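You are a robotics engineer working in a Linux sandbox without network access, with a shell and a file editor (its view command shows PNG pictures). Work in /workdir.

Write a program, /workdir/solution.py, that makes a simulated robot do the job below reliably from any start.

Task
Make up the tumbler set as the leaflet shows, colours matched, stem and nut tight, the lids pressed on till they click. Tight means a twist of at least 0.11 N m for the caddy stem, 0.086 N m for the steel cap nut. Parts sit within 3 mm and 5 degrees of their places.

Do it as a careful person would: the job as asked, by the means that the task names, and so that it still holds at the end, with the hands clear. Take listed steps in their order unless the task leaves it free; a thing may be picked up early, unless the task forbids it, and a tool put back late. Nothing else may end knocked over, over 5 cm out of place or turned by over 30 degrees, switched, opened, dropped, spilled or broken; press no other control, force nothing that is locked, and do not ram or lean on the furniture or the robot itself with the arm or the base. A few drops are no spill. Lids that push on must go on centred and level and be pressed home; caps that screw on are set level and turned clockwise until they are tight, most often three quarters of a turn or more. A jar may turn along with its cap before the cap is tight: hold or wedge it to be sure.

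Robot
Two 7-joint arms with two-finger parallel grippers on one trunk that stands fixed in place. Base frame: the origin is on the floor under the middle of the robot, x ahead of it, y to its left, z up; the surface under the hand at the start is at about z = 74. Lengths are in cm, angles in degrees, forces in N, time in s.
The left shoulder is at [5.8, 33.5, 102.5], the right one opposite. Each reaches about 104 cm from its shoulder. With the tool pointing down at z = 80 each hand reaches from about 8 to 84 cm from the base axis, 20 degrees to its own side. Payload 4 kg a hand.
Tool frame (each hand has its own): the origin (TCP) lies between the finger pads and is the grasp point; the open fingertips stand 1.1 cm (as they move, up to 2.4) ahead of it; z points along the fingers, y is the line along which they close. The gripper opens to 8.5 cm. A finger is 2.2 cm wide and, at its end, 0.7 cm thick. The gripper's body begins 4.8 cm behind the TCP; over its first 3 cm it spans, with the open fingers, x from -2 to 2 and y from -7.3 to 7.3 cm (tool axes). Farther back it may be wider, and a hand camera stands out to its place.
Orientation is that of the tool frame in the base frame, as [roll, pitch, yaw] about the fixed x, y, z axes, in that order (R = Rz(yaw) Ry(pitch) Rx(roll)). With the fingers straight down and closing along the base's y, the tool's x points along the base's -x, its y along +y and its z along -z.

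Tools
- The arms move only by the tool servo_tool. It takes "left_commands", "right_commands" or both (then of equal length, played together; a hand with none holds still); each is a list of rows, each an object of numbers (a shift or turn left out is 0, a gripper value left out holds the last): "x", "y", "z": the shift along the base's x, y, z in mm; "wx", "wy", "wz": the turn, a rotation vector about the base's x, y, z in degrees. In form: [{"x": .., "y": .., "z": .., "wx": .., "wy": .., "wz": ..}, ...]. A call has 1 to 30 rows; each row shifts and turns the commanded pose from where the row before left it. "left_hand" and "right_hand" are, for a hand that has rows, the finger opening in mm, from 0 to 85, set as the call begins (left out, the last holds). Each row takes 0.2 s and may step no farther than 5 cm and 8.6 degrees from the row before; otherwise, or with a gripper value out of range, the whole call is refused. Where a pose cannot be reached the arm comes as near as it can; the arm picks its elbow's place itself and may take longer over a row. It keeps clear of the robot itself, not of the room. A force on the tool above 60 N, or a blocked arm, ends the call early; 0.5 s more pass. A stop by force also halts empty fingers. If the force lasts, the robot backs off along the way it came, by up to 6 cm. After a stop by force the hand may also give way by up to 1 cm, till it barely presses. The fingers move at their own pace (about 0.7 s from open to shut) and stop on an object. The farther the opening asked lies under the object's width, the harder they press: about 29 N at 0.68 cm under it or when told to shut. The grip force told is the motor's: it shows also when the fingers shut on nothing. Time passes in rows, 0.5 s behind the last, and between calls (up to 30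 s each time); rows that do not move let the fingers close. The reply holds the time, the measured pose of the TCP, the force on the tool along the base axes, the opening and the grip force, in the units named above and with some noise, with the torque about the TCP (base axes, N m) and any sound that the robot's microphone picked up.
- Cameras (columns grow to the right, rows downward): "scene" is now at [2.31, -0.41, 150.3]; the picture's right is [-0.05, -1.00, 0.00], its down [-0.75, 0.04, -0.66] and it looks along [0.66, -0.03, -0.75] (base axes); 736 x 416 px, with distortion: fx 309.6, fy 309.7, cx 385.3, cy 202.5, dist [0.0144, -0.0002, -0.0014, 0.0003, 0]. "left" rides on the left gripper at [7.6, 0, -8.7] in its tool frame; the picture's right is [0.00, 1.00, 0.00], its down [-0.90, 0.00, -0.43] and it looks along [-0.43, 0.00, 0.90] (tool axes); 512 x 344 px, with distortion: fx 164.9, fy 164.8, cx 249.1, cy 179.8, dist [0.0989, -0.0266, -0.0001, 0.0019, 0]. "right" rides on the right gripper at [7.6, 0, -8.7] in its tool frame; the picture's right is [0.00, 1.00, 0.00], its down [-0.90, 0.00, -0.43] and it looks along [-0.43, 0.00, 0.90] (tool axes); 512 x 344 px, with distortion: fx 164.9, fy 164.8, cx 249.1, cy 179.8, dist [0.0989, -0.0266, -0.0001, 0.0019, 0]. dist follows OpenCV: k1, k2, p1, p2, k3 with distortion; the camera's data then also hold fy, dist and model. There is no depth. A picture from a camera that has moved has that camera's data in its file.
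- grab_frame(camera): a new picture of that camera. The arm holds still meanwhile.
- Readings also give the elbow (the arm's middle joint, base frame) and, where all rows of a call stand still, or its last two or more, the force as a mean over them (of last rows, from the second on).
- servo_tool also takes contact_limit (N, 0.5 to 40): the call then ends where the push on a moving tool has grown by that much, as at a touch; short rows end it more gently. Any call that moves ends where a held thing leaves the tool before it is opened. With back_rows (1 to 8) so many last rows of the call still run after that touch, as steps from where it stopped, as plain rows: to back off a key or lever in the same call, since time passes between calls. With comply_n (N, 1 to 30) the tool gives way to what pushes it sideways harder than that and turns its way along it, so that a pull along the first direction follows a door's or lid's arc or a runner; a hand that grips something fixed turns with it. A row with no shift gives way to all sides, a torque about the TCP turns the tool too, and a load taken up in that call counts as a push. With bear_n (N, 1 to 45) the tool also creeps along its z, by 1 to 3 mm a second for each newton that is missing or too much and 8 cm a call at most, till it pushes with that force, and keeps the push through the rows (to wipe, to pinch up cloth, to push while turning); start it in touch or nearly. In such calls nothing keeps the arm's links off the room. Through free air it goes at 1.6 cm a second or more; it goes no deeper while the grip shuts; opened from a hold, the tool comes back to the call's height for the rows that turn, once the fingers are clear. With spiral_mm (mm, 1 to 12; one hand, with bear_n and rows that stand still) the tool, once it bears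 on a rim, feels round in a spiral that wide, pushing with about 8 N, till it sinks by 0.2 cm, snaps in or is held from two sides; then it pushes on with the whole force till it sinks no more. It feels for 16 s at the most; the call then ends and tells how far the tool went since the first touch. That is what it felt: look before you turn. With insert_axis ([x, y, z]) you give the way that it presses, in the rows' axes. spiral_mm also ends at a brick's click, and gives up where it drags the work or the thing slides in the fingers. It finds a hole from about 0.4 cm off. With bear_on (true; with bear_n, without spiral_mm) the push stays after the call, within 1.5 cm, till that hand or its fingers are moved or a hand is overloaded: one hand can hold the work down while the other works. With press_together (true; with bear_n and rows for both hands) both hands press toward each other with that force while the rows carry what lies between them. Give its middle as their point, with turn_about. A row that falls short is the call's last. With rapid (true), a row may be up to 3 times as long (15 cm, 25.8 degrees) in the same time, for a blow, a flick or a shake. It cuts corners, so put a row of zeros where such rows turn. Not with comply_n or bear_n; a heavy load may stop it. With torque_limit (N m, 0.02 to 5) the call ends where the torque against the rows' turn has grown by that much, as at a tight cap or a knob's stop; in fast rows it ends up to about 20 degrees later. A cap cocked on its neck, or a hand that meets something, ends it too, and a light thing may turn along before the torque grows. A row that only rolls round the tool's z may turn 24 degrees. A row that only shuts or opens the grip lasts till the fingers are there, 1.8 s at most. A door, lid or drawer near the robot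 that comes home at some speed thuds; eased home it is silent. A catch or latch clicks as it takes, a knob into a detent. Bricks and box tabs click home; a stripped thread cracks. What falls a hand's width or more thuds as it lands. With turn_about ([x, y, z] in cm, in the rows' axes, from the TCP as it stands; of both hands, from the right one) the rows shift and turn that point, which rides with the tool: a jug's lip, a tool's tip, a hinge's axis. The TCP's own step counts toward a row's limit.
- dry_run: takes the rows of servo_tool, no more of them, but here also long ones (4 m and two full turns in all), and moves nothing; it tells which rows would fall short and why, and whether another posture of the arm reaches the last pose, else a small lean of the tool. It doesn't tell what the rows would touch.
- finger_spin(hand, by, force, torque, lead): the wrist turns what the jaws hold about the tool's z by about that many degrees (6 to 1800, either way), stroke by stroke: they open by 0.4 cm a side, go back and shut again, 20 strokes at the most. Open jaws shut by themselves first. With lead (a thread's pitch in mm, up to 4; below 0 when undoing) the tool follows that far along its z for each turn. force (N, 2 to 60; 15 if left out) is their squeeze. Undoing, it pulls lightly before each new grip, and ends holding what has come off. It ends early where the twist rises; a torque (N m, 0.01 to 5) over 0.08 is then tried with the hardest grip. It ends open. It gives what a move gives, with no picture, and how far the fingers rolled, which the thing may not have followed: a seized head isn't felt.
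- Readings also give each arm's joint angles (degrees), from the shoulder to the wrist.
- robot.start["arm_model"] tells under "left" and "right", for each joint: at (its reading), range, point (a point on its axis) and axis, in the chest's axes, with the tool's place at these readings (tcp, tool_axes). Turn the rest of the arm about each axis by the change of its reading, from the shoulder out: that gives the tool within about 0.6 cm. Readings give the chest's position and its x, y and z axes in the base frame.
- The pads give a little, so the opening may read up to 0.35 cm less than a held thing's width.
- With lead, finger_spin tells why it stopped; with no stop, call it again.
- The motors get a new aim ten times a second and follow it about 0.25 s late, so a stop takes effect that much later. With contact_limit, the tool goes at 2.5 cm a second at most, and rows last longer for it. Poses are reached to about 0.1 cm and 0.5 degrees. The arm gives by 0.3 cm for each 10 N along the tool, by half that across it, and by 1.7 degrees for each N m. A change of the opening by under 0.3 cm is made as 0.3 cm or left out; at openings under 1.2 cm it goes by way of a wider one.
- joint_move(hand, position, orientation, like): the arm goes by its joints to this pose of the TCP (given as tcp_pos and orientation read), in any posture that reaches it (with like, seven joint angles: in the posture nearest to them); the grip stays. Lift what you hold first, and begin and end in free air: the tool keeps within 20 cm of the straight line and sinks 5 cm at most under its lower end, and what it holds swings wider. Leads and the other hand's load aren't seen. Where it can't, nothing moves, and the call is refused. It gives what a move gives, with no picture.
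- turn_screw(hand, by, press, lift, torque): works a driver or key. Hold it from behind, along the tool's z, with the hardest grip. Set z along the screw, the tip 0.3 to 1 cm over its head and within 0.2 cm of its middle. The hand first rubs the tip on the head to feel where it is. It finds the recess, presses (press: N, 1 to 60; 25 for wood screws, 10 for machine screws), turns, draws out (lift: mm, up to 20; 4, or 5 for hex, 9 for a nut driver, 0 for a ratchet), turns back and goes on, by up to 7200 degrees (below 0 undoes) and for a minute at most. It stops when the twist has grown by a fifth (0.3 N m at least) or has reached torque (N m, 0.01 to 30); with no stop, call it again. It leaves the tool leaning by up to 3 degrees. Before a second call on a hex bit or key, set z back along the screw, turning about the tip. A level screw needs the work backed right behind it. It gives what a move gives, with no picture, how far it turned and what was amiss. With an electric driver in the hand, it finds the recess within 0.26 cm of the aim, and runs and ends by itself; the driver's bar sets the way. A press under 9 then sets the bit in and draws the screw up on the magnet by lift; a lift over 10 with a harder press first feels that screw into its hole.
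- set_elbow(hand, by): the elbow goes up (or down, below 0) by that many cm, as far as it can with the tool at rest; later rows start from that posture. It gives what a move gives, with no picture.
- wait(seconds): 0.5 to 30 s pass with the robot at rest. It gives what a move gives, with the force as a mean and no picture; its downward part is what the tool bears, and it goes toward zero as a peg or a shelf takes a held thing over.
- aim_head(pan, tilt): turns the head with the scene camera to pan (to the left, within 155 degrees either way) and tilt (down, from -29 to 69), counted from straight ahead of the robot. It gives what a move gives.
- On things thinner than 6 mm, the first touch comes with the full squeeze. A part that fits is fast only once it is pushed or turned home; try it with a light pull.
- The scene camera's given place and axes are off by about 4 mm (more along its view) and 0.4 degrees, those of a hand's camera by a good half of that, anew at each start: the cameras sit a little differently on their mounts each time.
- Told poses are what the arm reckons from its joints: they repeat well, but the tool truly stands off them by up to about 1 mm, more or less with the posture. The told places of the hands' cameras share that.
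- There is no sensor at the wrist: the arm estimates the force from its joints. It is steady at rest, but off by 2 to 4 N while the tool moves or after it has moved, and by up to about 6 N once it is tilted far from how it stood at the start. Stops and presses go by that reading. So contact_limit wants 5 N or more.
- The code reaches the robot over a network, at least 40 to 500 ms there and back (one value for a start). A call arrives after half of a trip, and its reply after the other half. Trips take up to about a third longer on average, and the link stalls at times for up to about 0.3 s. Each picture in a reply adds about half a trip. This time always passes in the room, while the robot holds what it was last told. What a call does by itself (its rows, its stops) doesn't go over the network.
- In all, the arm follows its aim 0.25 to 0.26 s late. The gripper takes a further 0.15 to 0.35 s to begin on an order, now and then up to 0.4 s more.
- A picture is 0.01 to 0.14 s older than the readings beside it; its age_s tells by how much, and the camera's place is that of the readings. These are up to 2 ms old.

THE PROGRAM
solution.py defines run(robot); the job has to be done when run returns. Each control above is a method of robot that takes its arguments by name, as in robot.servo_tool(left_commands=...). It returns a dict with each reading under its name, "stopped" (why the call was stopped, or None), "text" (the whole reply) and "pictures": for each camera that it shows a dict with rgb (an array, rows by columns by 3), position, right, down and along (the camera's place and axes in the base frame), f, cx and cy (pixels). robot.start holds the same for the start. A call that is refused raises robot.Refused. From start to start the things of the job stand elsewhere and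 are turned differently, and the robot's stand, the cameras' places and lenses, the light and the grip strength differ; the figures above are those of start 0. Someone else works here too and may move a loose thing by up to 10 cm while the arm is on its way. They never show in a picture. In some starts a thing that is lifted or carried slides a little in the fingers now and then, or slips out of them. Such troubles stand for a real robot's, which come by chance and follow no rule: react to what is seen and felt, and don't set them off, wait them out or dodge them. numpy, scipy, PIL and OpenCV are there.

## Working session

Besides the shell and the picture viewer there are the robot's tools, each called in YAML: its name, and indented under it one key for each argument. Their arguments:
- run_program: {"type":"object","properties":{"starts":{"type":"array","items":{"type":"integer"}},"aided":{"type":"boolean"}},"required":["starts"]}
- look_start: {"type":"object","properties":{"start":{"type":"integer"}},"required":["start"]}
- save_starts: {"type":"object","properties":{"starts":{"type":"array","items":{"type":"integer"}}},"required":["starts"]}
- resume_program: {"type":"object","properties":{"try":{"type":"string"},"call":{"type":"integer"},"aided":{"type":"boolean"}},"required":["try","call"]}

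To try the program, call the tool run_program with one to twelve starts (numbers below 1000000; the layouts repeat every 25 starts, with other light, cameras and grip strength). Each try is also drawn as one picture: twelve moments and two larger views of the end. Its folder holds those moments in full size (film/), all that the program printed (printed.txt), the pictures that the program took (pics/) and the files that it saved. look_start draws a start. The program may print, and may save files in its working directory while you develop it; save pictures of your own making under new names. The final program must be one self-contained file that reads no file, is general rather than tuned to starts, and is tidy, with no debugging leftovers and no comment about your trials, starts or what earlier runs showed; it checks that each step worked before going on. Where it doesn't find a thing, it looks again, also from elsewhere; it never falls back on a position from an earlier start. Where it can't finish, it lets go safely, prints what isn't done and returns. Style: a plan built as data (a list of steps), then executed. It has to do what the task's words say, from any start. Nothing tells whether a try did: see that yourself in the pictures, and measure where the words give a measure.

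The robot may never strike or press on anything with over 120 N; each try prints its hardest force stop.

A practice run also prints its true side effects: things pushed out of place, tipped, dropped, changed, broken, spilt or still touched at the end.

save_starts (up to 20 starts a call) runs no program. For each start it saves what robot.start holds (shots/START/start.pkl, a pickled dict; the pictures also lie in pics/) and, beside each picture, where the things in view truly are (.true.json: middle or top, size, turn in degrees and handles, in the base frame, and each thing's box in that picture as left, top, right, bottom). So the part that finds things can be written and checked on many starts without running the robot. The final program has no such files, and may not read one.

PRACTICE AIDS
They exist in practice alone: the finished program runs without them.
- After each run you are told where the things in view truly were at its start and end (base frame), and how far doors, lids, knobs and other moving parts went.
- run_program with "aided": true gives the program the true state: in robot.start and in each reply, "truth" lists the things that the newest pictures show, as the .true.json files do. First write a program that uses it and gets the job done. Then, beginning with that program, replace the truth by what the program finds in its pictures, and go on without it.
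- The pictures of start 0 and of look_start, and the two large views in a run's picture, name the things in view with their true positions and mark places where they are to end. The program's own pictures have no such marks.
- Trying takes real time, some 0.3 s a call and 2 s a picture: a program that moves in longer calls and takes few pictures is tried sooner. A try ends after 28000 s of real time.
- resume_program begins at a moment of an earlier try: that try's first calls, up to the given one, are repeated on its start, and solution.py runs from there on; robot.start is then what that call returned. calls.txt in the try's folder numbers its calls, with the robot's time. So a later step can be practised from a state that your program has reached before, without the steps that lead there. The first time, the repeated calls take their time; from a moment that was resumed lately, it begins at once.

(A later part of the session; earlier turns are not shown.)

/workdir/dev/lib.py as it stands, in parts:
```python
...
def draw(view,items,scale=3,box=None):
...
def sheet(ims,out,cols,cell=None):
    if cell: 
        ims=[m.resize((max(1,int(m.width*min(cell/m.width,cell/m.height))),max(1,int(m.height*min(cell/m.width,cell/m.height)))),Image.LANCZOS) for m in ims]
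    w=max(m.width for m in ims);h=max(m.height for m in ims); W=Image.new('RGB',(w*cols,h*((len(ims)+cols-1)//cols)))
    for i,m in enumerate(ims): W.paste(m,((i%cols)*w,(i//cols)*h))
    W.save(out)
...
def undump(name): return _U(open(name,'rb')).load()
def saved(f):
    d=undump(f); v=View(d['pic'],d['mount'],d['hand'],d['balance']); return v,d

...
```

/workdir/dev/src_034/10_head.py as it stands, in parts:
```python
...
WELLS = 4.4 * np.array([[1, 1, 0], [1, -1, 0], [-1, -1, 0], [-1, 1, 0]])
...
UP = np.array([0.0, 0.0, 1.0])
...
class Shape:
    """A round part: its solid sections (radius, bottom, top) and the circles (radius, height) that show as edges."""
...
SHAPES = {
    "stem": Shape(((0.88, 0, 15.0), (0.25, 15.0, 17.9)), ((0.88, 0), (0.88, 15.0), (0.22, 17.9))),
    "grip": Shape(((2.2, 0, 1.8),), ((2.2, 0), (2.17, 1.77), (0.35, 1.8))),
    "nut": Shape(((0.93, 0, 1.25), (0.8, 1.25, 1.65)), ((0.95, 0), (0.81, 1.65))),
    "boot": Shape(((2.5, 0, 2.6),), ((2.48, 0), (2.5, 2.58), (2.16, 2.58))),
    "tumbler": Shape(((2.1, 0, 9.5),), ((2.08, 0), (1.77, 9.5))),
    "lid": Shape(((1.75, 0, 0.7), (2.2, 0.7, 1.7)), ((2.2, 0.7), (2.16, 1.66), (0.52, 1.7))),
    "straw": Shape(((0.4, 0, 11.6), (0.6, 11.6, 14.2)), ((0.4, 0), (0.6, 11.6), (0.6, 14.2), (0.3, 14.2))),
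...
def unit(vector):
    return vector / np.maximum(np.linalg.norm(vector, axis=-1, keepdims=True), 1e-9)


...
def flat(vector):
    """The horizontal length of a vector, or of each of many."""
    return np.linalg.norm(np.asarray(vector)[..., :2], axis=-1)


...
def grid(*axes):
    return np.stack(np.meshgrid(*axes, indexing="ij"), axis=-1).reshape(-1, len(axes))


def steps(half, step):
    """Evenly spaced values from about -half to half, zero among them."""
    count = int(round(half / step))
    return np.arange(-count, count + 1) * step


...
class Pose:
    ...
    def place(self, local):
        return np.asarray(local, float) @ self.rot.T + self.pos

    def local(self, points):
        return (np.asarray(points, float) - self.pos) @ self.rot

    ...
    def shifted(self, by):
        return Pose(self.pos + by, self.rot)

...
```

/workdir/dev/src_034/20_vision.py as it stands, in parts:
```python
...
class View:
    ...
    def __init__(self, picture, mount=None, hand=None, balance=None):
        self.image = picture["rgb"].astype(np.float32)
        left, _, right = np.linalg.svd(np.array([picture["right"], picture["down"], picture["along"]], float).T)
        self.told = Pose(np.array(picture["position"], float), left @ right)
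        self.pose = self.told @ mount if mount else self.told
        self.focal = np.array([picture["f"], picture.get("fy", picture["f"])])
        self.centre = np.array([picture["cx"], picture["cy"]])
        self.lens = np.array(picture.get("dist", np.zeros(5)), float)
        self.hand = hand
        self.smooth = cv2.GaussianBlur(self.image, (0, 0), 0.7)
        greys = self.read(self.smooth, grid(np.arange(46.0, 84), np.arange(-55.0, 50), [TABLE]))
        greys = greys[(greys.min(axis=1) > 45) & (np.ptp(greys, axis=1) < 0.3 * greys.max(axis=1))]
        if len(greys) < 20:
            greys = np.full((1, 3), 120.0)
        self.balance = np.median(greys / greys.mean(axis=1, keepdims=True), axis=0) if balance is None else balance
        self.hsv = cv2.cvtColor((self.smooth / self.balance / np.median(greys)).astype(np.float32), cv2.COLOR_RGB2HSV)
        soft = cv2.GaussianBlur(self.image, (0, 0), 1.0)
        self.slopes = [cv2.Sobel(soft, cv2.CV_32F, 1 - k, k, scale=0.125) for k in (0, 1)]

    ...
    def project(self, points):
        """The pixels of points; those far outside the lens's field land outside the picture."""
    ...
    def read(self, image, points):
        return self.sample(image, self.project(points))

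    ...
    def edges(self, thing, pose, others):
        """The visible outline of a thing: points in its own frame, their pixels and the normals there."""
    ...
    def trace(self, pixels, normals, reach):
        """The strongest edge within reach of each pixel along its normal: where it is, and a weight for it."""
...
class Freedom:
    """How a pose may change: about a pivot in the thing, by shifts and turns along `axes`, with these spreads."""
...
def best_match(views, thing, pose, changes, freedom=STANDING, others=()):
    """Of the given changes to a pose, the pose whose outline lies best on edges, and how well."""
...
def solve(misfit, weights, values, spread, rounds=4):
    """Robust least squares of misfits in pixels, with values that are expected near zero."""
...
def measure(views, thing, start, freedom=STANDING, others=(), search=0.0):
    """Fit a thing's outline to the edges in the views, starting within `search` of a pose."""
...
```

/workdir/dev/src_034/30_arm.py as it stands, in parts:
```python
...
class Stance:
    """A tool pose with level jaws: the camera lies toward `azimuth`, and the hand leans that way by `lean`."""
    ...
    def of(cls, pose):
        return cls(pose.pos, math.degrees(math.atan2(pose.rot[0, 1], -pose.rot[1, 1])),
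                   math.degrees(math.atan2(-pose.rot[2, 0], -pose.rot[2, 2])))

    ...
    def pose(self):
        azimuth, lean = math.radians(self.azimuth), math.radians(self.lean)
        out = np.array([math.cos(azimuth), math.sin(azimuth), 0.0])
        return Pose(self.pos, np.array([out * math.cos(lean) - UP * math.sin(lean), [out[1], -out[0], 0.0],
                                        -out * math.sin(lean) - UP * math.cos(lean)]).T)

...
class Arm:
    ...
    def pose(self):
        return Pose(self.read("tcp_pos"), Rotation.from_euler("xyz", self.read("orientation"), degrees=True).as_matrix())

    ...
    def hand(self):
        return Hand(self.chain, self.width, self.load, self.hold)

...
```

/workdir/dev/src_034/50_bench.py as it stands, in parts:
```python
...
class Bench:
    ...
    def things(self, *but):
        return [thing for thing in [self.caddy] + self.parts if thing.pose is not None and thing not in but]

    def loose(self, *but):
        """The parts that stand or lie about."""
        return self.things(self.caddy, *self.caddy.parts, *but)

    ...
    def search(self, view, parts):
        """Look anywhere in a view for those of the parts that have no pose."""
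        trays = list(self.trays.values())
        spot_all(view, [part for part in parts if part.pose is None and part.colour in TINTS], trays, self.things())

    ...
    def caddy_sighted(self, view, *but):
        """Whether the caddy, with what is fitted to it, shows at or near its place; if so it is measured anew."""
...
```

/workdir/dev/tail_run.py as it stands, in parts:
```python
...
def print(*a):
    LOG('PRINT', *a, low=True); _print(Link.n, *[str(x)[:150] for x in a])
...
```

```bash
cd /workdir && for s in 1 2; do grep -E ' (load|far|lower|grip) ' runs/034_start$s/log.txt | awk '/boot/{p=1} /tumbler/{p=0} p' | cut -c1-130; done
```

```text
  443 721 STEP 6 put the far left boot in cpu 17
  455 749 grip purple boot left [54.75 18.25 78.15 70.   24.  ] 3.63 15.5
  456 749 load purple boot 0.56 120 [ 0.08 -0.01 -0.  ] 0.23
  460 756 load purple boot 0.61 104 [0.15 0.01 0.03] 0.37
  460 756   far 0.72 120 [ 0.65  0.01 -0.45] 1.21
! 463 762 lower purple boot 0.8
  465 764 load purple boot 0.64 107 [ 0.08  0.   -0.07] 0.87
! 465 764   far 0.8 125 [ 0.31 -0.01 -0.41] 4.52
! 469 772 lower purple boot 0.6
  471 773 load purple boot 0.81 126 [ 0.01  0.01 -0.03] 0.35
  471 773   far 0.71 126 [-0.14  0.01  0.03] 3.6
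! 475 781 lower purple boot 0.57
  477 782 load purple boot 0.85 122 [ 0.01  0.01 -0.01] 0.5
  477 782   far 0.86 123 [ 0.02  0.01 -0.02] 0.57
! 480 789 lower purple boot 0.45
  483 792 STEP 7 put the far right boot in cpu 20
  497 825 grip green boot right [  60.38   22.34   78.15 -160.     24.  ] 3.51 24.1
  498 825 load green boot 0.55 130 [0.13 0.02 0.  ] 0.05
  504 845 load green boot 0.73 128 [ 0.1   0.04 -0.04] 0.71
  504 845   far 0.72 127 [ 0.14  0.04 -0.05] 2.01
  508 853 lower green boot 0.04
  521 883 grip orange boot right [  55.17   29.36   78.15 -140.     24.  ] 3.45 24.6
  522 883 load orange boot 0.69 130 [ 0.2   0.05 -0.  ] 0.04
  526 892 load orange boot 0.67 128 [ 0.08  0.04 -0.04] 0.25
  526 892   far 0.67 129 [ 0.06  0.03 -0.15] 4.23
  530 900 lower orange boot 0.12
  545 928 grip teal boot left [ 51.76  40.47  78.15 160.    24.  ] 3.48 22.8
  546 928 load teal boot 0.7 112 [ 0.11 -0.01 -0.  ] 0.04
  550 937 load teal boot 0.67 113 [ 0.13  0.02 -0.07] 0.24
  550 937   far 0.81 114 [ 0.4   0.03 -0.22] 0.58
  554 945 lower teal boot 0.08
  450 756 STEP 6 put the far left boot in cpu 17
  461 781 grip purple boot left [ 53.31  12.33  78.15 -30.    24.  ] 3.36 34.4
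  462 781 load purple boot 0.67 126 [ 0.12  0.04 -0.  ] 0.03
  466 789 load purple boot 0.56 126 [0.08 0.03 0.01] 0.32
  466 789   far 0.71 126 [ 0.13  0.01 -0.1 ] 1.87
! 470 797 lower purple boot 0.92
  472 798 load purple boot 0.59 126 [ 0.02  0.   -0.01] 0.49
  472 798   far 0.7 126 [ 0.08 -0.01 -0.13] 1.94
! 474 802 lower purple boot 0.92
  476 804 load purple boot 0.56 126 [-0. -0. -0.] 0.61
  476 804   far 0.68 126 [ 0.04 -0.01 -0.1 ] 1.54
! 478 808 lower purple boot 0.92
  480 810 load purple boot 0.6 126 [ 0.01 -0.   -0.01] 0.57
  480 810   far 0.65 126 [ 0.14 -0.02 -0.15] 0.53
  482 815 lower purple boot 0.08
  485 818 STEP 7 put the far right boot in cpu 19
  495 838 grip green boot left [ 60.86  17.57  77.88 -20.     0.  ] 3.36 35.0
  496 838 load green boot 0.65 88 [-0.    0.03 -0.  ] 0.07
  500 845 load green boot 0.63 87 [ 0.03  0.02 -0.04] 0.57
  500 845   far 0.65 89 [ 0.11  0.01 -0.14] 0.95
  516 883 grip green boot right [ 58.18  14.53  78.12 -80.    18.  ] 3.36 33.5
  517 883 load green boot 0.48 108 [ 0.09 -0.01 -0.  ] 0.07
  522 897 load green boot 0.67 102 [ 0.16 -0.05  0.07] 1.15
  522 897   far 0.39 110 [-0.59  0.01  0.53] 14.71
! 526 904 lower green boot 0.72
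  528 906 load green boot 0.65 98 [ 0.05 -0.02 -0.01] 0.47
  528 906   far 0.65 98 [ 0.12 -0.02 -0.07] 0.76
! 530 910 lower green boot 0.69
  532 912 load green boot 0.67 98 [ 0.02 -0.01 -0.02] 0.23
  532 912   far 0.59 106 [ 0.12 -0.01 -0.19] 1.04
! 534 916 lower green boot 0.89
  536 918 load green boot 0.64 98 [ 0.01  0.   -0.01] 0.42
  536 918   far 0.67 100 [ 0.06  0.   -0.07] 0.37
  538 922 lower green boot 0.03
  555 960 grip orange boot left [53.8  28.79 78.12 30.   18.  ] 3.32 37.8
  556 960 load orange boot 0.5 107 [ 0.22 -0.   -0.  ] 0.02
  561 976 load orange boot 0.65 102 [0.07 0.04 0.07] 0.29
  561 976   far 0.54 103 [ 0.23  0.01 -0.1 ] 0.46
  565 984 lower orange boot 0.04
  577 1006 grip teal boot left [ 60.42  28.55  78.12 180.    18.  ] 3.36 37.6
  578 1006 load teal boot 0.48 103 [ 0.23 -0.    0.  ] 0.01
  582 1015 load teal boot 0.45 99 [0.06 0.01 0.02] 0.38
! 582 1015   far 0.62 100 [0.29 0.04 0.  ] 2.61
! 586 1023 lower teal boot 0.79
  588 1024 load teal boot 0.62 95 [0.01 0.01 0.01] 0.68
  588 1024   far 0.61 99 [ 0.04  0.01 -0.04] 0.85
! 591 1030 lower teal boot 0.77
  593 1032 load teal boot 0.62 95 [-0.  0.  0.] 0.79
  593 1032   far 0.6 99 [-0.    0.01 -0.04] 1.44
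! 597 1040 lower teal boot 0.81
  599 1041 load teal boot 0.6 94 [-0.02  0.01  0.01] 0.53
  599 1041   far 0.62 98 [-0.12  0.01  0.03] 2.62
  601 1046 lower teal boot 0.11
```

```bash
cd /workdir && export OMP_NUM_THREADS=1 && cat > dev/t_load.py <<'E'
import sys; sys.path.insert(0,'/workdir/dev')
from lib import *
ims=[]
for f in sys.argv[2:]:
    v,d=saved('runs/'+f+'.pkl'); p=d['load']
    im=draw(v,[(p,p.pose,[])],int(sys.argv[1]),(180,150,330,290)); ImageDraw.Draw(im).text((3,3),f,fill=(255,255,0)); ims.append(im)
sheet(ims,'/tmp/a.png',3)
E
python dev/t_load.py 4 034_start2/v462 034_start2/v466 034_start2/v578 034_start1/v456 034_start1/v460 034_start1/v477
```

```text
(no output)
```

View /tmp/a.png

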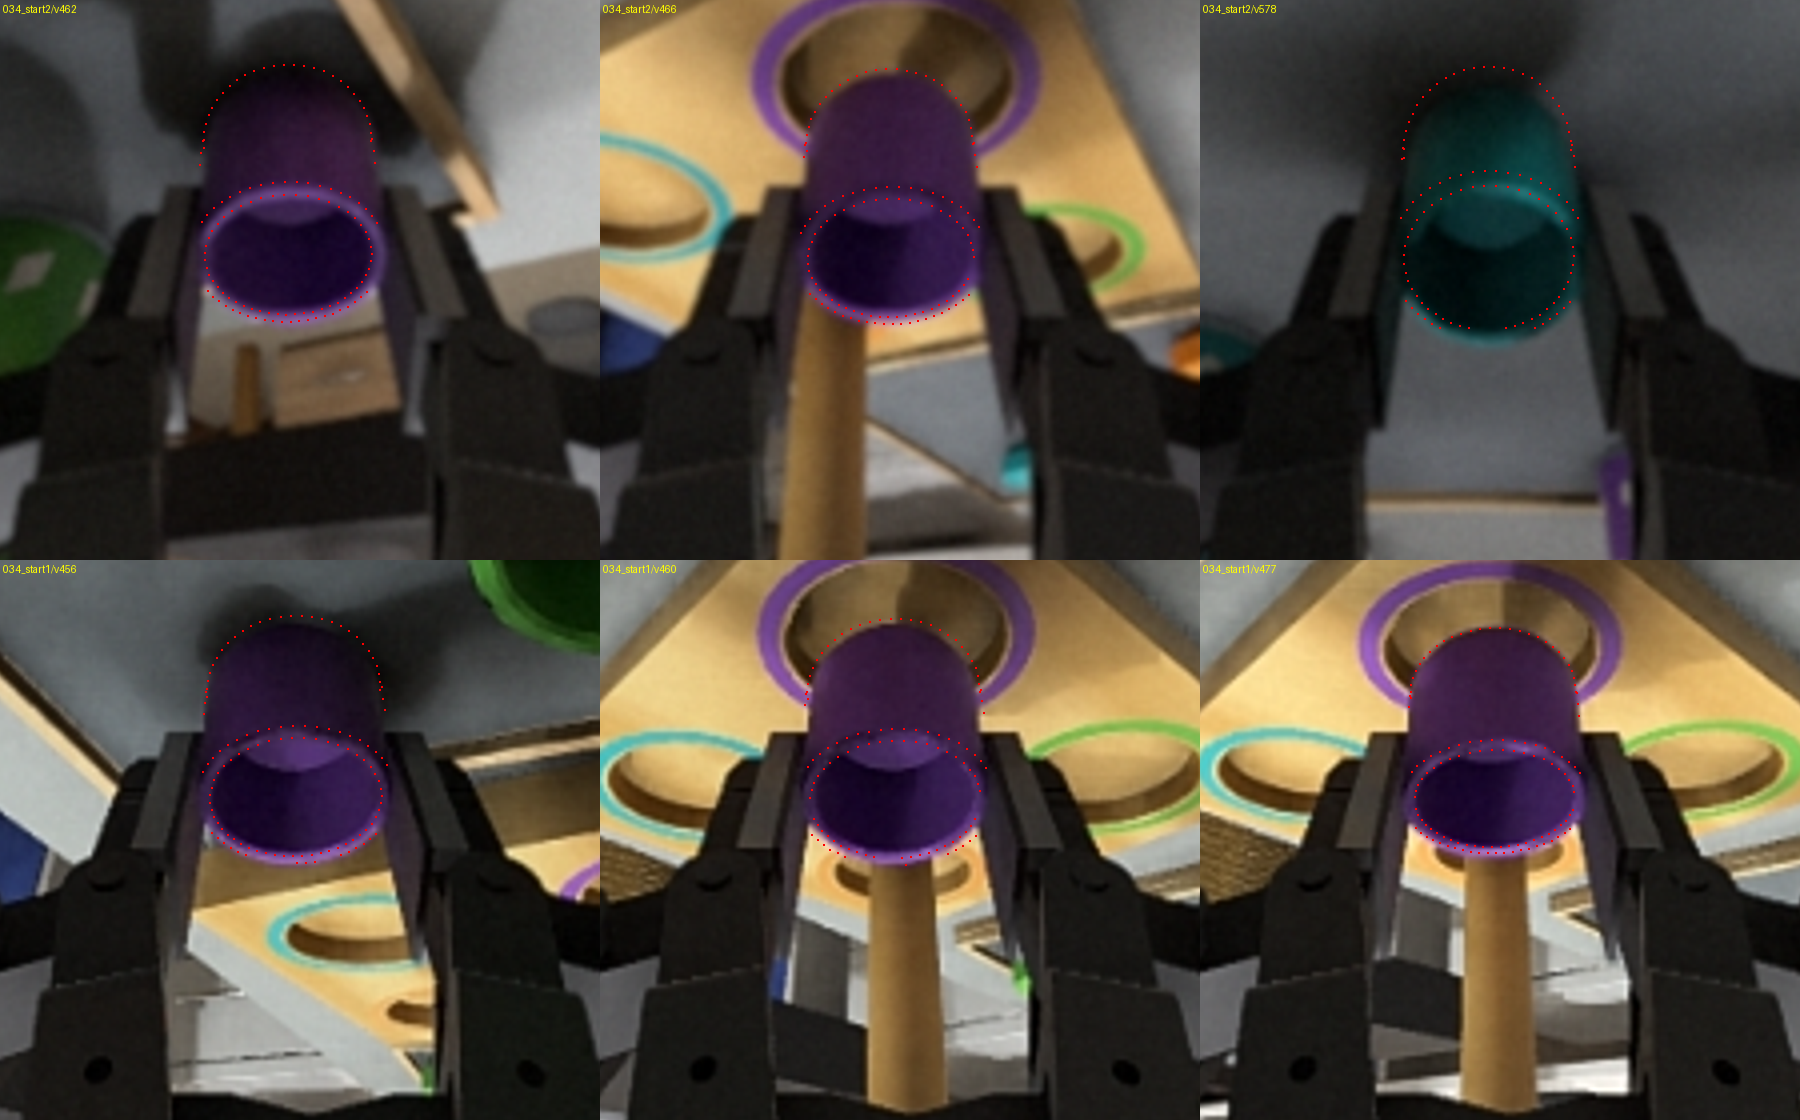

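```bash
cd /workdir && export OMP_NUM_THREADS=1 && cat > dev/t_load2.py <<'E'
import sys; sys.path.insert(0,'/workdir/dev')
from lib import *
for f in sys.argv[1:]:
    v,d=saved('runs/'+f+'.pkl'); p=d['load']; base=p.pose
    vals=np.zeros(6); spread=np.array([.4,.1,.1,.1,.1,.001])
    def pts(points,t): return base.place(points*(1+np.array([t[2],t[3],t[4]]))+[t[0],t[1],t[5]])
    points,pixels,normals=v.edges(p,base,[])
    for reach in (4,3,2,1.5,1.25):
        px=v.project(pts(points,vals)); found,w=v.trace(px,normals,reach)
        mis=lambda t: np.sum((v.project(pts(points,t))-found)*normals,axis=1)
        vals=solve(mis,w,vals,spread,8)
    print(f,p.name,round(p.squash,2),round(Stance.of(v.hand[0]).lean),vals,round(np.mean((abs(mis(vals))<.8)&(w>.1)),2))
E
python dev/t_load2.py 034_start2/v{462,466,472,496,517,522,556,561,578,582} 034_start1/v{456,460,498,504,522,526,546,550}
```

```text
034_start2/v462 purple boot 0.69 24 [-0.01 -0.06 -0.08 -0.02 -0.02 -0.  ] 0.66
034_start2/v466 purple boot 0.69 24 [ 0.04 -0.01 -0.07 -0.01  0.   -0.  ] 0.67
034_start2/v472 purple boot 0.69 24 [ 0.1   0.02 -0.06 -0.01 -0.01 -0.  ] 0.69
034_start2/v496 green boot 0.69 0 [-0.04 -0.05  0.01  0.01 -0.03  0.  ] 0.72
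034_start2/v517 green boot 0.69 18 [ 0.05 -0.03 -0.03  0.04  0.03  0.  ] 0.6
034_start2/v522 green boot 0.69 18 [-0.36  0.06  0.06  0.01 -0.04  0.  ] 0.68
034_start2/v556 orange boot 0.68 18 [-0.13  0.03  0.    0.01  0.02  0.  ] 0.53
034_start2/v561 orange boot 0.68 18 [-0.15 -0.06  0.    0.03 -0.01  0.  ] 0.64
034_start2/v578 teal boot 0.69 18 [-0.34 -0.    0.01  0.   -0.03  0.  ] 0.54
034_start2/v582 teal boot 0.69 18 [-0.32 -0.07  0.05  0.01 -0.03  0.  ] 0.61
034_start1/v456 purple boot 0.75 24 [-0.07 -0.05 -0.06  0.03 -0.01  0.  ] 0.6
034_start1/v460 purple boot 0.75 24 [-0.05  0.01 -0.04 -0.05 -0.04 -0.  ] 0.75
034_start1/v498 green boot 0.72 24 [-0.26 -0.07  0.    0.   -0.04  0.  ] 0.69
034_start1/v504 green boot 0.72 24 [ 0.02 -0.05 -0.09 -0.01  0.03 -0.  ] 0.73
034_start1/v522 orange boot 0.71 24 [-0.08 -0.08 -0.08 -0.   -0.03 -0.  ] 0.7
034_start1/v526 orange boot 0.71 24 [-0.08 -0.06  0.    0.   -0.02  0.  ] 0.77
034_start1/v546 teal boot 0.72 24 [-0.12 -0.   -0.02 -0.02 -0.01  0.  ] 0.76
034_start1/v550 teal boot 0.72 24 [-0.18 -0.03 -0.   -0.   -0.05  0.  ] 0.86
```

```bash
cd /workdir && export OMP_NUM_THREADS=1 && cat > dev/t_load3.py <<'E'
import sys; sys.path.insert(0,'/workdir/dev')
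from lib import *
ims=[]
for f in sys.argv[1:]:
    v,d=saved('runs/'+f+'.pkl'); p=d['load']
    if p is None:
        p=min([q for q in d['bench'].parts if q.pose],key=lambda q:flat(q.pose.pos-v.hand[0].pos)); p.pose=measure([v],p,p.pose,search=.3).pose
    v.image=255*np.clip(v.image/190,0,1)**.55
    im=draw(v,[(p,p.pose,[])],7,'auto'); ImageDraw.Draw(im).text((3,3),f,fill=(255,255,0)); ims.append(im)
sheet(ims,'/tmp/a.png',3)
E
python dev/t_load3.py 034_start1/v517 034_start1/v522 034_start1/v526 034_start2/v551 034_start2/v556 034_start2/v561
```

```text
Traceback (most recent call last):
  File "/workdir/dev/t_load3.py", line 5, in <module>
    v,d=saved('runs/'+f+'.pkl'); p=d['load']
        ~~~~~^^^^^^^^^^^^^^^^^^
  File "/workdir/dev/lib.py", line 46, in saved
    d=undump(f); v=View(d['pic'],d['mount'],d['hand'],d['balance']); return v,d
  File "/workdir/dev/lib.py", line 44, in undump
    def undump(name): return _U(open(name,'rb')).load()
                                ~~~~^^^^^^^^^^^
FileNotFoundError: [Errno 2] No such file or directory: 'runs/034_start2/v551.pkl'
```

View /tmp/a.png

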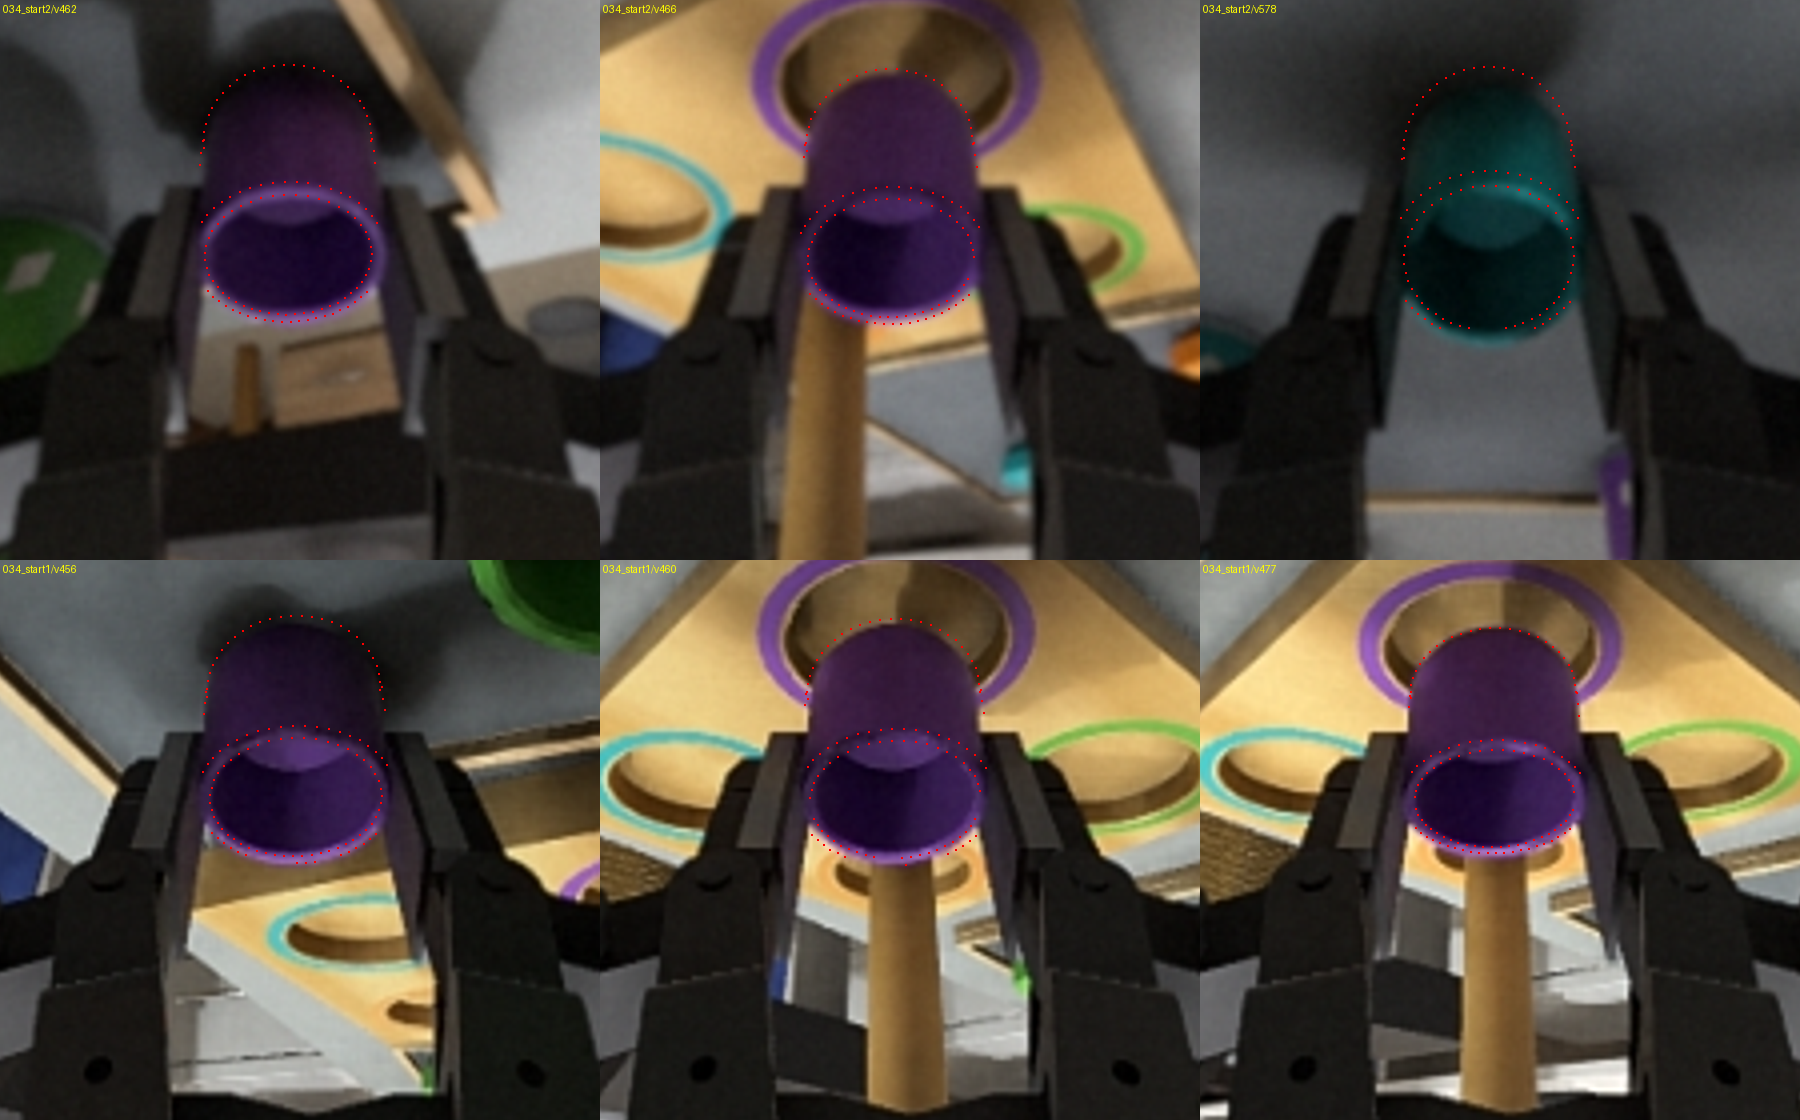

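```bash
cd /workdir && export OMP_NUM_THREADS=1 && rm /tmp/a.png; ls runs/034_start2/v5[45]*.pkl; f=$(ls runs/034_start2/v55[0-3].pkl | tail -1); f=${f#runs/}; python dev/t_load3.py 034_start1/v517 034_start1/v522 034_start1/v526 ${f%.pkl} 034_start2/v556 034_start2/v561
```

```text
runs/034_start2/v541.pkl
runs/034_start2/v549.pkl
runs/034_start2/v556.pklls: cannot access 'runs/034_start2/v55[0-3].pkl': No such file or directory
```

View /tmp/a.png

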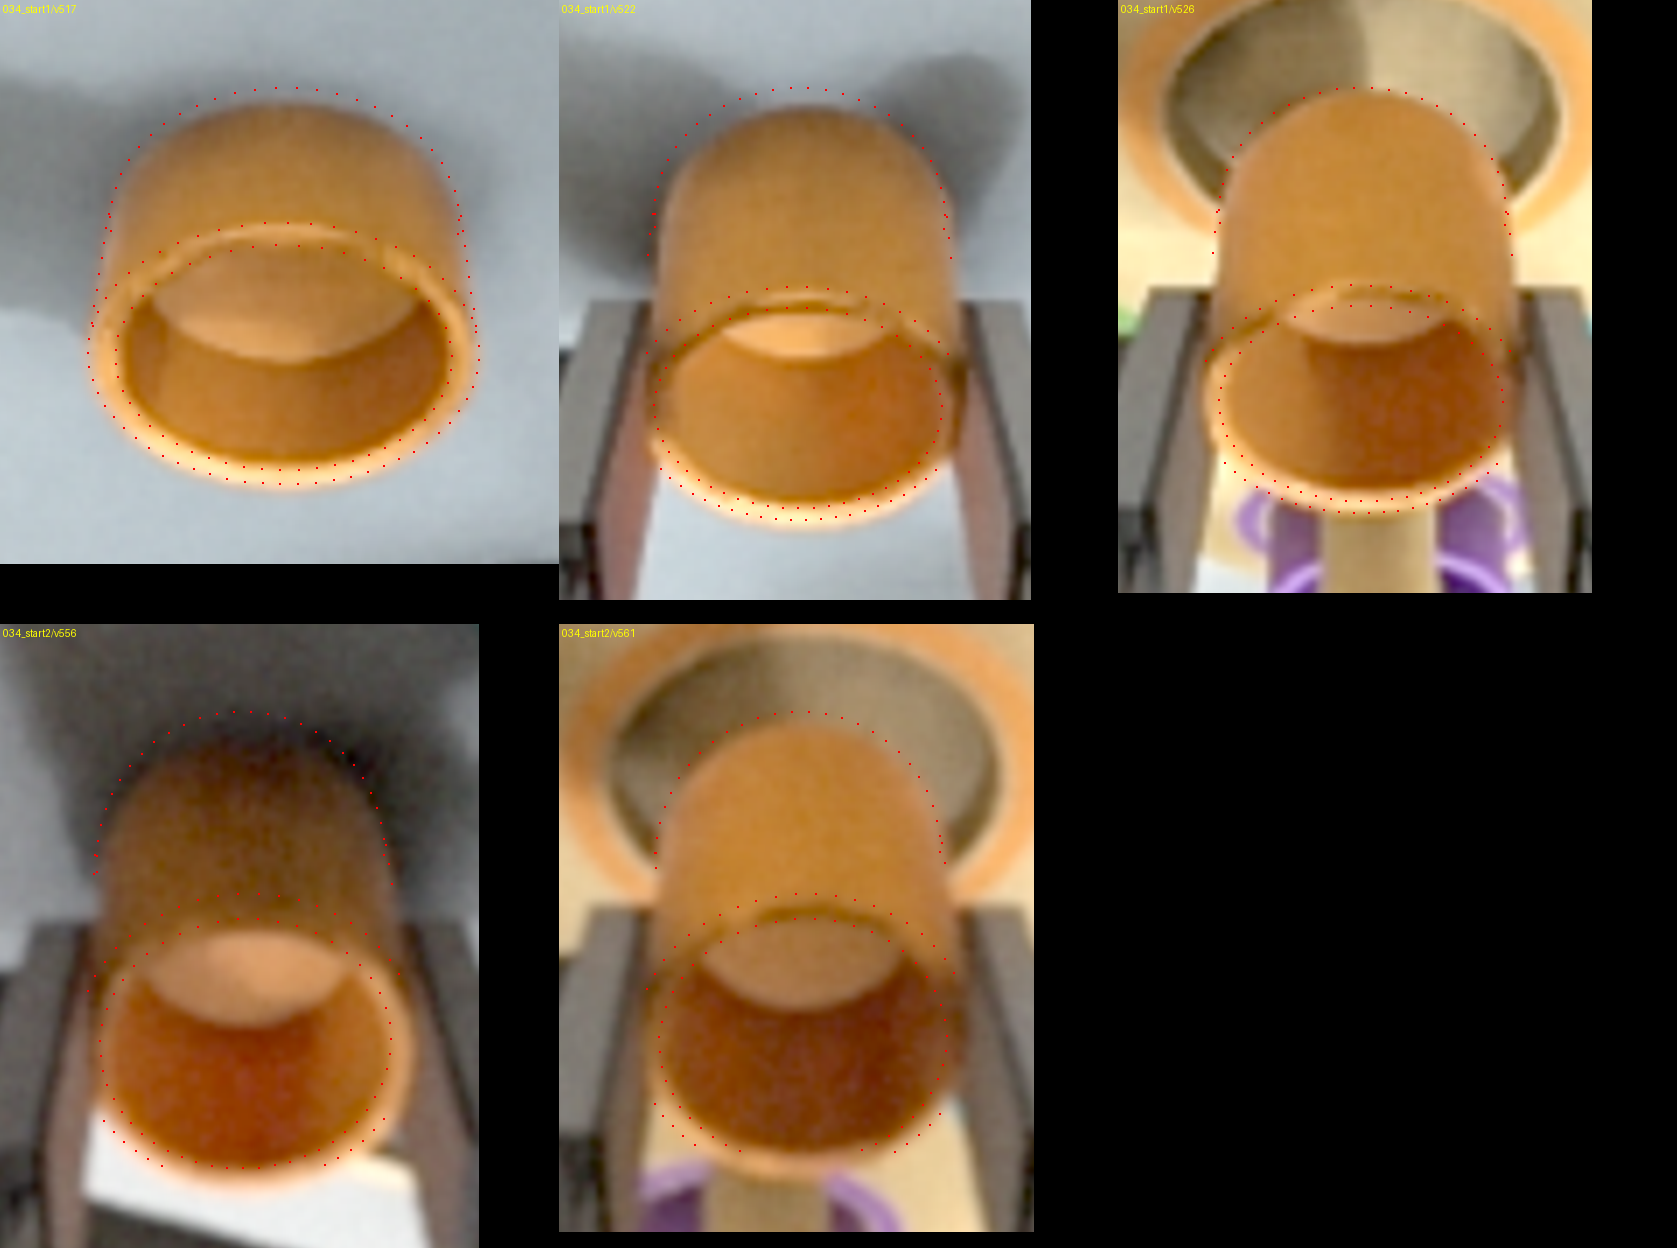

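```bash
cd /workdir && export OMP_NUM_THREADS=1 && cat > dev/t_shape.py <<'E'
import sys; sys.path.insert(0,'/workdir/dev')
from lib import *
kind=sys.argv[1]; runs=sys.argv[2:]; obs=[]
for r in runs:
  for f in sorted(glob.glob(f'runs/{r}/v*.pkl')):
    d=undump(f); b=d['bench']
    if d['mount'] is None: continue
    eye=np.array(d['pic']['position']); v=None
    for p in b.loose():
        if p.kind==kind and p is not d['load'] and np.linalg.norm(p.pose.pos-eye)<(24 if kind not in('tumbler','stem') else 32) and flat(p.pose.pos-d['hand'][0].pos)<7 and flat(p.pose.pos-b.caddy.pose.pos)>9:
            v=v or saved(f)[0]; oth=[t for t in b.things(p) if flat(t.pose.pos-p.pose.pos)>1]
            fit=measure([v],p,p.pose,others=oth,search=.4)
            if fit.good and fit.points>30: obs.append([v,p,fit.pose,oth,fit.support])
print(len(obs),'views, support',np.mean([o[4] for o in obs]))
sh=SHAPES[kind]; circ=np.array(sh.circles,float); n=circ.size
def setc(c): SHAPES[kind]=Shape(sh.sections,tuple(map(tuple,c)))
for it,reach in enumerate((3,2.5,2,1.5,1.5)):
    setc(circ); data=[]
    for v,p,pose,oth,_ in obs:
        pts,px,nm=v.edges(p,pose,oth); found,w=v.trace(px,nm,reach)
        dist=np.hypot(flat(pts)[:,None]-circ[:,0],pts[:,2:]-circ[:,1]); idx=np.where(dist.min(1)<1e-6,dist.argmin(1),-1)
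        data.append((pts,found,nm,w,idx))
    def mis(t):
        dc=np.vstack([t[:n].reshape(-1,2),[0,0]]); out=[]
        for k,((v,p,pose,oth,_),(pts,found,nm,w,idx)) in enumerate(zip(obs,data)):
            q=pts+unit(pts*[1,1,0])*dc[idx,:1]+UP*dc[idx,1:]+np.r_[t[n+2*k:n+2*k+2],0]
            out.append(np.sum((v.project(pose.place(q))-found)*nm,axis=1))
        return np.concatenate(out)
    W=np.concatenate([x[3] for x in data]); I=np.concatenate([x[4] for x in data])
    t=solve(mis,W,np.zeros(n+2*len(obs)),np.r_[[.05,.02]*len(circ),[.5]*(2*len(obs))])
    circ=circ+t[:n].reshape(-1,2)
    for k,o in enumerate(obs): o[2]=o[2].shifted(o[2].rot@np.r_[t[n+2*k:n+2*k+2],0])
    ok=(abs(mis(t))<.8)&(W>.1)
print(np.array(sh.circles).tolist(),'->',circ.round(2).tolist(),'support',ok.mean().round(2),[ok[I==i].mean().round(2) for i in range(-1,len(circ))])
E
for k in boot tumbler lid grip nut stem; do echo $k; python dev/t_shape.py $k 034_start1 034_start2 033_start2 2>&1 | sed 's/np.float64//g'; done
```

```text
boot
/workdir/dev/t_shape.py:34: RuntimeWarning: Mean of empty slice.
  print(np.array(sh.circles).tolist(),'->',circ.round(2).tolist(),'support',ok.mean().round(2),[ok[I==i].mean().round(2) for i in range(-1,len(circ))])
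numpy/_core/_methods.py:144: RuntimeWarning: invalid value encountered in scalar divide
  ret = ret.dtype.type(ret / rcount)
9 views, support 0.7454292167359766
[[2.48, 0.0], [2.5, 2.58], [2.16, 2.58]] -> [[2.43, 0.03], [2.49, 2.53], [2.14, 2.51]] support 0.8 [(0.74), (0.71), (0.84), (nan)]
tumbler
/workdir/dev/t_shape.py:34: RuntimeWarning: Mean of empty slice.
  print(np.array(sh.circles).tolist(),'->',circ.round(2).tolist(),'support',ok.mean().round(2),[ok[I==i].mean().round(2) for i in range(-1,len(circ))])
numpy/_core/_methods.py:144: RuntimeWarning: invalid value encountered in scalar divide
  ret = ret.dtype.type(ret / rcount)
8 views, support 0.7585619549418605
[[2.08, 0.0], [1.77, 9.5]] -> [[1.98, 0.01], [1.79, 9.43]] support 0.84 [(0.84), (nan), (nan)]
lid
12 views, support 0.8270594581211094
[[2.2, 0.7], [2.16, 1.66], [0.52, 1.7]] -> [[2.14, 0.7], [2.16, 1.69], [0.42, 1.63]] support 0.91 [(0.69), (0.86), (0.94), (0.94)]
grip
3 views, support 0.9298263159649299
[[2.2, 0.0], [2.17, 1.77], [0.35, 1.8]] -> [[2.14, 0.01], [2.19, 1.78], [0.33, 1.78]] support 0.96 [(0.77), (0.93), (0.99), (1.0)]
nut
3 views, support 0.7876016260162602
[[0.95, 0.0], [0.81, 1.65]] -> [[0.95, 0.0], [0.83, 1.65]] support 0.8 [(0.5), (0.85), (0.89)]
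stem
3 views, support 0.8868312757201645
[[0.88, 0.0], [0.88, 15.0], [0.22, 17.9]] -> [[0.83, 0.0], [0.88, 15.03], [0.19, 17.87]] support 0.9 [(0.94), (0.91), (0.79), (0.72)]
```

```bash
cd /workdir && export OMP_NUM_THREADS=1 && python - <<'E'
s=open('dev/t_shape.py').read()
s=s.replace("sh=SHAPES[kind]; circ=np.array(sh.circles,float)","""INIT={'boot':[(2.5,.2),(2.47,2.57),(2.16,2.57)],'tumbler':[(2.1,.2),(1.77,9.47)],'lid':[(2.2,.78),(2.16,1.68),(.45,1.68)],'grip':[(2.2,.08),(2.17,1.78),(.33,1.78)]}
sh=SHAPES[kind]; circ=np.array(INIT[kind],float)""")
s=s.replace("np.r_[[.05,.02]*len(circ),","np.r_[1e-4,.1,[.05,1e-4]*(len(circ)-1),").replace("<7 and","<12 and")
open('dev/t_shape.py','w').write(s)
E
for k in boot tumbler lid grip; do echo $k; python dev/t_shape.py $k 034_start1 034_start2 033_start2 033_start1 2>&1 | sed 's/np.float64//g'; done
```

```text
boot
22 views, support 0.7293468100406304
[[2.48, 0.0], [2.5, 2.58], [2.16, 2.58]] -> [[2.5, 0.26], [2.48, 2.57], [2.13, 2.57]] support 0.82 [(0.69), (0.69), (0.85), (0.89)]
tumbler
30 views, support 0.7283093364782238
[[2.08, 0.0], [1.77, 9.5]] -> [[2.1, 0.33], [1.79, 9.47]] support 0.75 [(0.75), (0.64), (0.86)]
lid
34 views, support 0.7689963766729466
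[[2.2, 0.7], [2.16, 1.66], [0.52, 1.7]] -> [[2.2, 0.84], [2.17, 1.68], [0.42, 1.68]] support 0.85 [(0.65), (0.79), (0.89), (0.92)]
grip
3 views, support 0.9298263159649299
[[2.2, 0.0], [2.17, 1.77], [0.35, 1.8]] -> [[2.2, 0.18], [2.19, 1.78], [0.33, 1.78]] support 0.94 [(0.7), (0.9), (0.99), (1.0)]
```

```bash
cd /workdir && export OMP_NUM_THREADS=1 && python - <<'E'
p='src/10_head.py'; s=open(p).read()
s=s.replace('((2.2, 0), (2.17, 1.77), (0.35, 1.8))','((2.2, 0.15), (2.19, 1.78), (0.33, 1.78))')
s=s.replace('((2.48, 0), (2.5, 2.58), (2.16, 2.58))','((2.5, 0.26), (2.48, 2.57), (2.13, 2.57))')
s=s.replace('((2.08, 0), (1.77, 9.5))','((2.1, 0.3), (1.79, 9.47))')
s=s.replace('((2.2, 0.7), (2.16, 1.66), (0.52, 1.7))','((2.2, 0.83), (2.17, 1.68), (0.42, 1.68))')
open(p,'w').write(s)
E
cat > dev/t_load4.py <<'E'
import sys,re; sys.path.insert(0,'/workdir/dev')
from lib import *
kind=sys.argv[1]
for run in sys.argv[2:]:
    L=open(f'runs/{run}/log.txt').read().split('\n'); last=None
    for i,l in enumerate(L):
        m=re.match(r'. (\d+) \d+ load .*'+kind,l)
        if m: last=int(m[1])
        m=re.match(r'. (\d+) \d+ lower (.*'+kind+r') (\S+)',l)
        if m:
            v,d=saved(f'runs/{run}/v{last:03d}.pkl'); p=d['load']; b=d['bench']; tool=v.hand[0]
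            across=tool.rot[:,1]; axes=np.array([np.cross(across,p.pose.axis),across,p.pose.axis]).T
            fr=Freedom((.3,.05,.1,.3,1.,.001),axes,UP*p.pose.local(tool.pos)[2]); oth=b.things(p,b.caddy)
            st=best_match([v],p,p.pose,grid(steps(.6,.05),steps(.1,.05),[0],[0],[0],[0]),fr,oth)[0]
            fit=measure([v],p,st,fr,oth); b.caddy_sighted(v)
            tcp=np.array(eval(re.search(r'\[[^\]]*\] F',L[i-1])[0][:-2])); foot=fit.pose.pos+tcp-tool.pos
            seats=b.caddy.pose.place(np.vstack([WELLS,[0,0,0]])); off=foot-seats[flat(seats-foot).argmin()]
            print(run,last,m[2],'short',m[3],'sup',round(fit.support,2),'d',(fit.pose.pos-p.pose.pos)@axes,round(fit.pose.tilt,1),'offset',(off@axes)[:2])
E
python dev/t_load4.py boot 034_start1 034_start2
```

```text
034_start1 460 purple boot short 0.8 sup 0.61 d [-0.05  0.08 -0.06] 0.0 offset [-0.24  0.08]
034_start1 465 purple boot short 0.6 sup 0.62 d [-0.18  0.05  0.  ] 0.7 offset [-0.8   0.05]
034_start1 471 purple boot short 0.57 sup 0.7 d [-0.1   0.01  0.02] 0.4 offset [-0.34 -0.03]
034_start1 477 purple boot short 0.45 sup 0.77 d [-0.1  -0.    0.05] 0.5 offset [ 0.14 -0.09]
034_start1 504 green boot short 0.04 sup 0.68 d [-0.02  0.05  0.02] 0.9 offset [-0.05  0.02]
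034_start1 526 orange boot short 0.12 sup 0.76 d [-0.15  0.06  0.06] 0.4 offset [-0.16  0.11]
034_start1 550 teal boot short 0.08 sup 0.88 d [ 0.03  0.03 -0.04] 0.4 offset [0.   0.05]
034_start2 466 purple boot short 0.92 sup 0.66 d [-0.06  0.02 -0.03] 0.2 offset [-0.15 -0.06]
034_start2 472 purple boot short 0.92 sup 0.7 d [-0.13 -0.01 -0.05] 0.3 offset [-0.13 -0.08]
034_start2 476 purple boot short 0.92 sup 0.66 d [-0.16 -0.01 -0.03] 0.7 offset [-0.43 -0.01]
034_start2 480 purple boot short 0.08 sup 0.67 d [-0.16 -0.02 -0.03] 0.7 offset [0.12 0.02]
034_start2 522 green boot short 0.72 sup 0.61 d [ 0.07 -0.07  0.05] 0.6 offset [ 0.04 -0.04]
034_start2 528 green boot short 0.69 sup 0.68 d [-0.11 -0.04  0.05] 0.3 offset [-0.04  0.01]
034_start2 532 green boot short 0.89 sup 0.59 d [-0.14 -0.01  0.05] 0.3 offset [-0.41 -0.04]
034_start2 536 green boot short 0.03 sup 0.59 d [-0.16 -0.    0.07] 0.4 offset [ 0.07 -0.08]
034_start2 561 orange boot short 0.04 sup 0.6 d [-0.07  0.03  0.07] 0.8 offset [-0.14  0.03]
034_start2 582 teal boot short 0.79 sup 0.58 d [0.04 0.12 0.04] 0.6 offset [-0.16  0.07]
034_start2 588 teal boot short 0.77 sup 0.5 d [-0.13  0.01  0.07] 0.8 offset [-0.14  0.1 ]
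034_start2 593 teal boot short 0.81 sup 0.55 d [-0.15  0.04  0.06] 1.0 offset [-0.39  0.07]
034_start2 599 teal boot short 0.11 sup 0.38 d [-0.2  -0.07  0.02] 0.4 offset [ 0.09 -0.06]
```

```bash
cd /workdir && for s in 1 2; do stat -c '%y %n' runs/034_start$s/ck_00.pkl runs/034_start$s/ck_06.pkl runs/034_start$s/ck_26.pkl; ls runs/034_start$s/pics | wc -l; du -sh runs/034_start$s; done; df -h /workdir | tail -1; awk '$1>=905 && $1<=916 || ($1=="!" && $2>=905 && $2<=916)' runs/034_start2/log.txt | cut -c1-170; grep -E ' (load|far|lower|straw) ' runs/034_start2/log.txt | tail -14
```

```text
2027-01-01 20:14:06.905688389 +0000 runs/034_start1/ck_00.pkl
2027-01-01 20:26:49.079578440 +0000 runs/034_start1/ck_06.pkl
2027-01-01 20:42:08.290131994 +0000 runs/034_start1/ck_26.pkl
370
143M	runs/034_start1
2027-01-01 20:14:06.853957752 +0000 runs/034_start2/ck_00.pkl
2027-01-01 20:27:24.058722805 +0000 runs/034_start2/ck_06.pkl
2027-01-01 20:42:38.476305712 +0000 runs/034_start2/ck_26.pkl
384
154M	runs/034_start2
/dev/vda        252G  2.4G   79G   3% /
  905 1652     . servo r  [53.37, -0.58, 101.25] F [0.9, -0.2, 0.8] w 1.12 37.3 
  906 1652 load straw 0.86 88 [ 0.05 -0.04 -0.02] 0.18
  906 1652   far 0.59 87 [ 4.26 -0.11  0.11] 14.08
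  906 1652 caddy 18 [ 0.01  0.05 -0.  ] 0.7 0.73 703
  906 1652 fitted teal lid [-0.01  0.01 -0.01] 0.1 0.87 61
  907 1654     . servo r  [53.38, -0.47, 100.16] F [0.7, 0.0, 1.0] w 1.12 37.5 
  908 1656     . servo r  [53.32, -0.36, 100.22] F [0.5, 0.0, 0.7] w 1.12 37.4 
  909 1658     . servo r {'contact_limit': 6} [53.28, -0.34, 99.76] F [0.3, 0.8, 2.4] w 1.12 37.6 stopped in row 7 (right hand): touch
! 909 1658 lower straw 9.98
  910 1659     . servo r  [53.27, -0.31, 101.25] F [1.4, -0.4, -1.6] w 1.12 38.0 
  911 1659 load straw 0.91 88 [-0.04 -0.01 -0.01] 0.77
  911 1659   far 0.61 87 [ 4.04 -0.07  0.2 ] 13.72
  911 1659 caddy 18 [ 0.01  0.01 -0.  ] 0.7 0.73 706
  911 1659 fitted teal lid [-0.    0.02 -0.01] 0.2 0.92 59
  912 1661     . servo r  [53.39, -0.45, 100.22] F [0.3, 0.8, 0.3] w 1.12 37.9 
  913 1663     . servo r  [53.38, -0.34, 100.12] F [0.8, 0.8, 0.8] w 1.12 37.9 
  914 1664     . servo r  [53.28, -0.33, 100.21] F [1.0, 0.9, -0.2] w 1.12 37.7 
  915 1667     . servo r {'contact_limit': 6} [53.37, -0.35, 98.81] F [1.0, 1.1, 1.2] w 1.12 38.1 
  916 1673     . servo r {'contact_limit': 6} [53.39, -0.35, 89.69] F [0.9, 0.1, 5.6] w 1.12 37.7 
  916 1673 lower straw -0.09
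  890 1618 lower straw -0.1
  893 1622 fitted straw [ 0.05 -0.    0.02] 0.0 0.73 59
  893 1622 STEP 25 put the near left straw in cpu 55
  897 1632 straw [ 0.04 -0.19 -0.  ] 0.2 0.81
  897 1632 sight straw [ 0.04 -0.19 -0.  ]
  901 1640 grip straw right [ 72.75 -36.82  88.25 120.    20.  ] 1.12 38.0
  902 1640 load straw 0.73 56 [-0.09 -0.05 -0.  ] 0.1
  906 1652 load straw 0.86 88 [ 0.05 -0.04 -0.02] 0.18
  906 1652   far 0.59 87 [ 4.26 -0.11  0.11] 14.08
! 909 1658 lower straw 9.98
  911 1659 load straw 0.91 88 [-0.04 -0.01 -0.01] 0.77
  911 1659   far 0.61 87 [ 4.04 -0.07  0.2 ] 13.72
  916 1673 lower straw -0.09
  919 1677 fitted straw [ 0.13 -0.05 -0.04] 0.1 0.88 57
```

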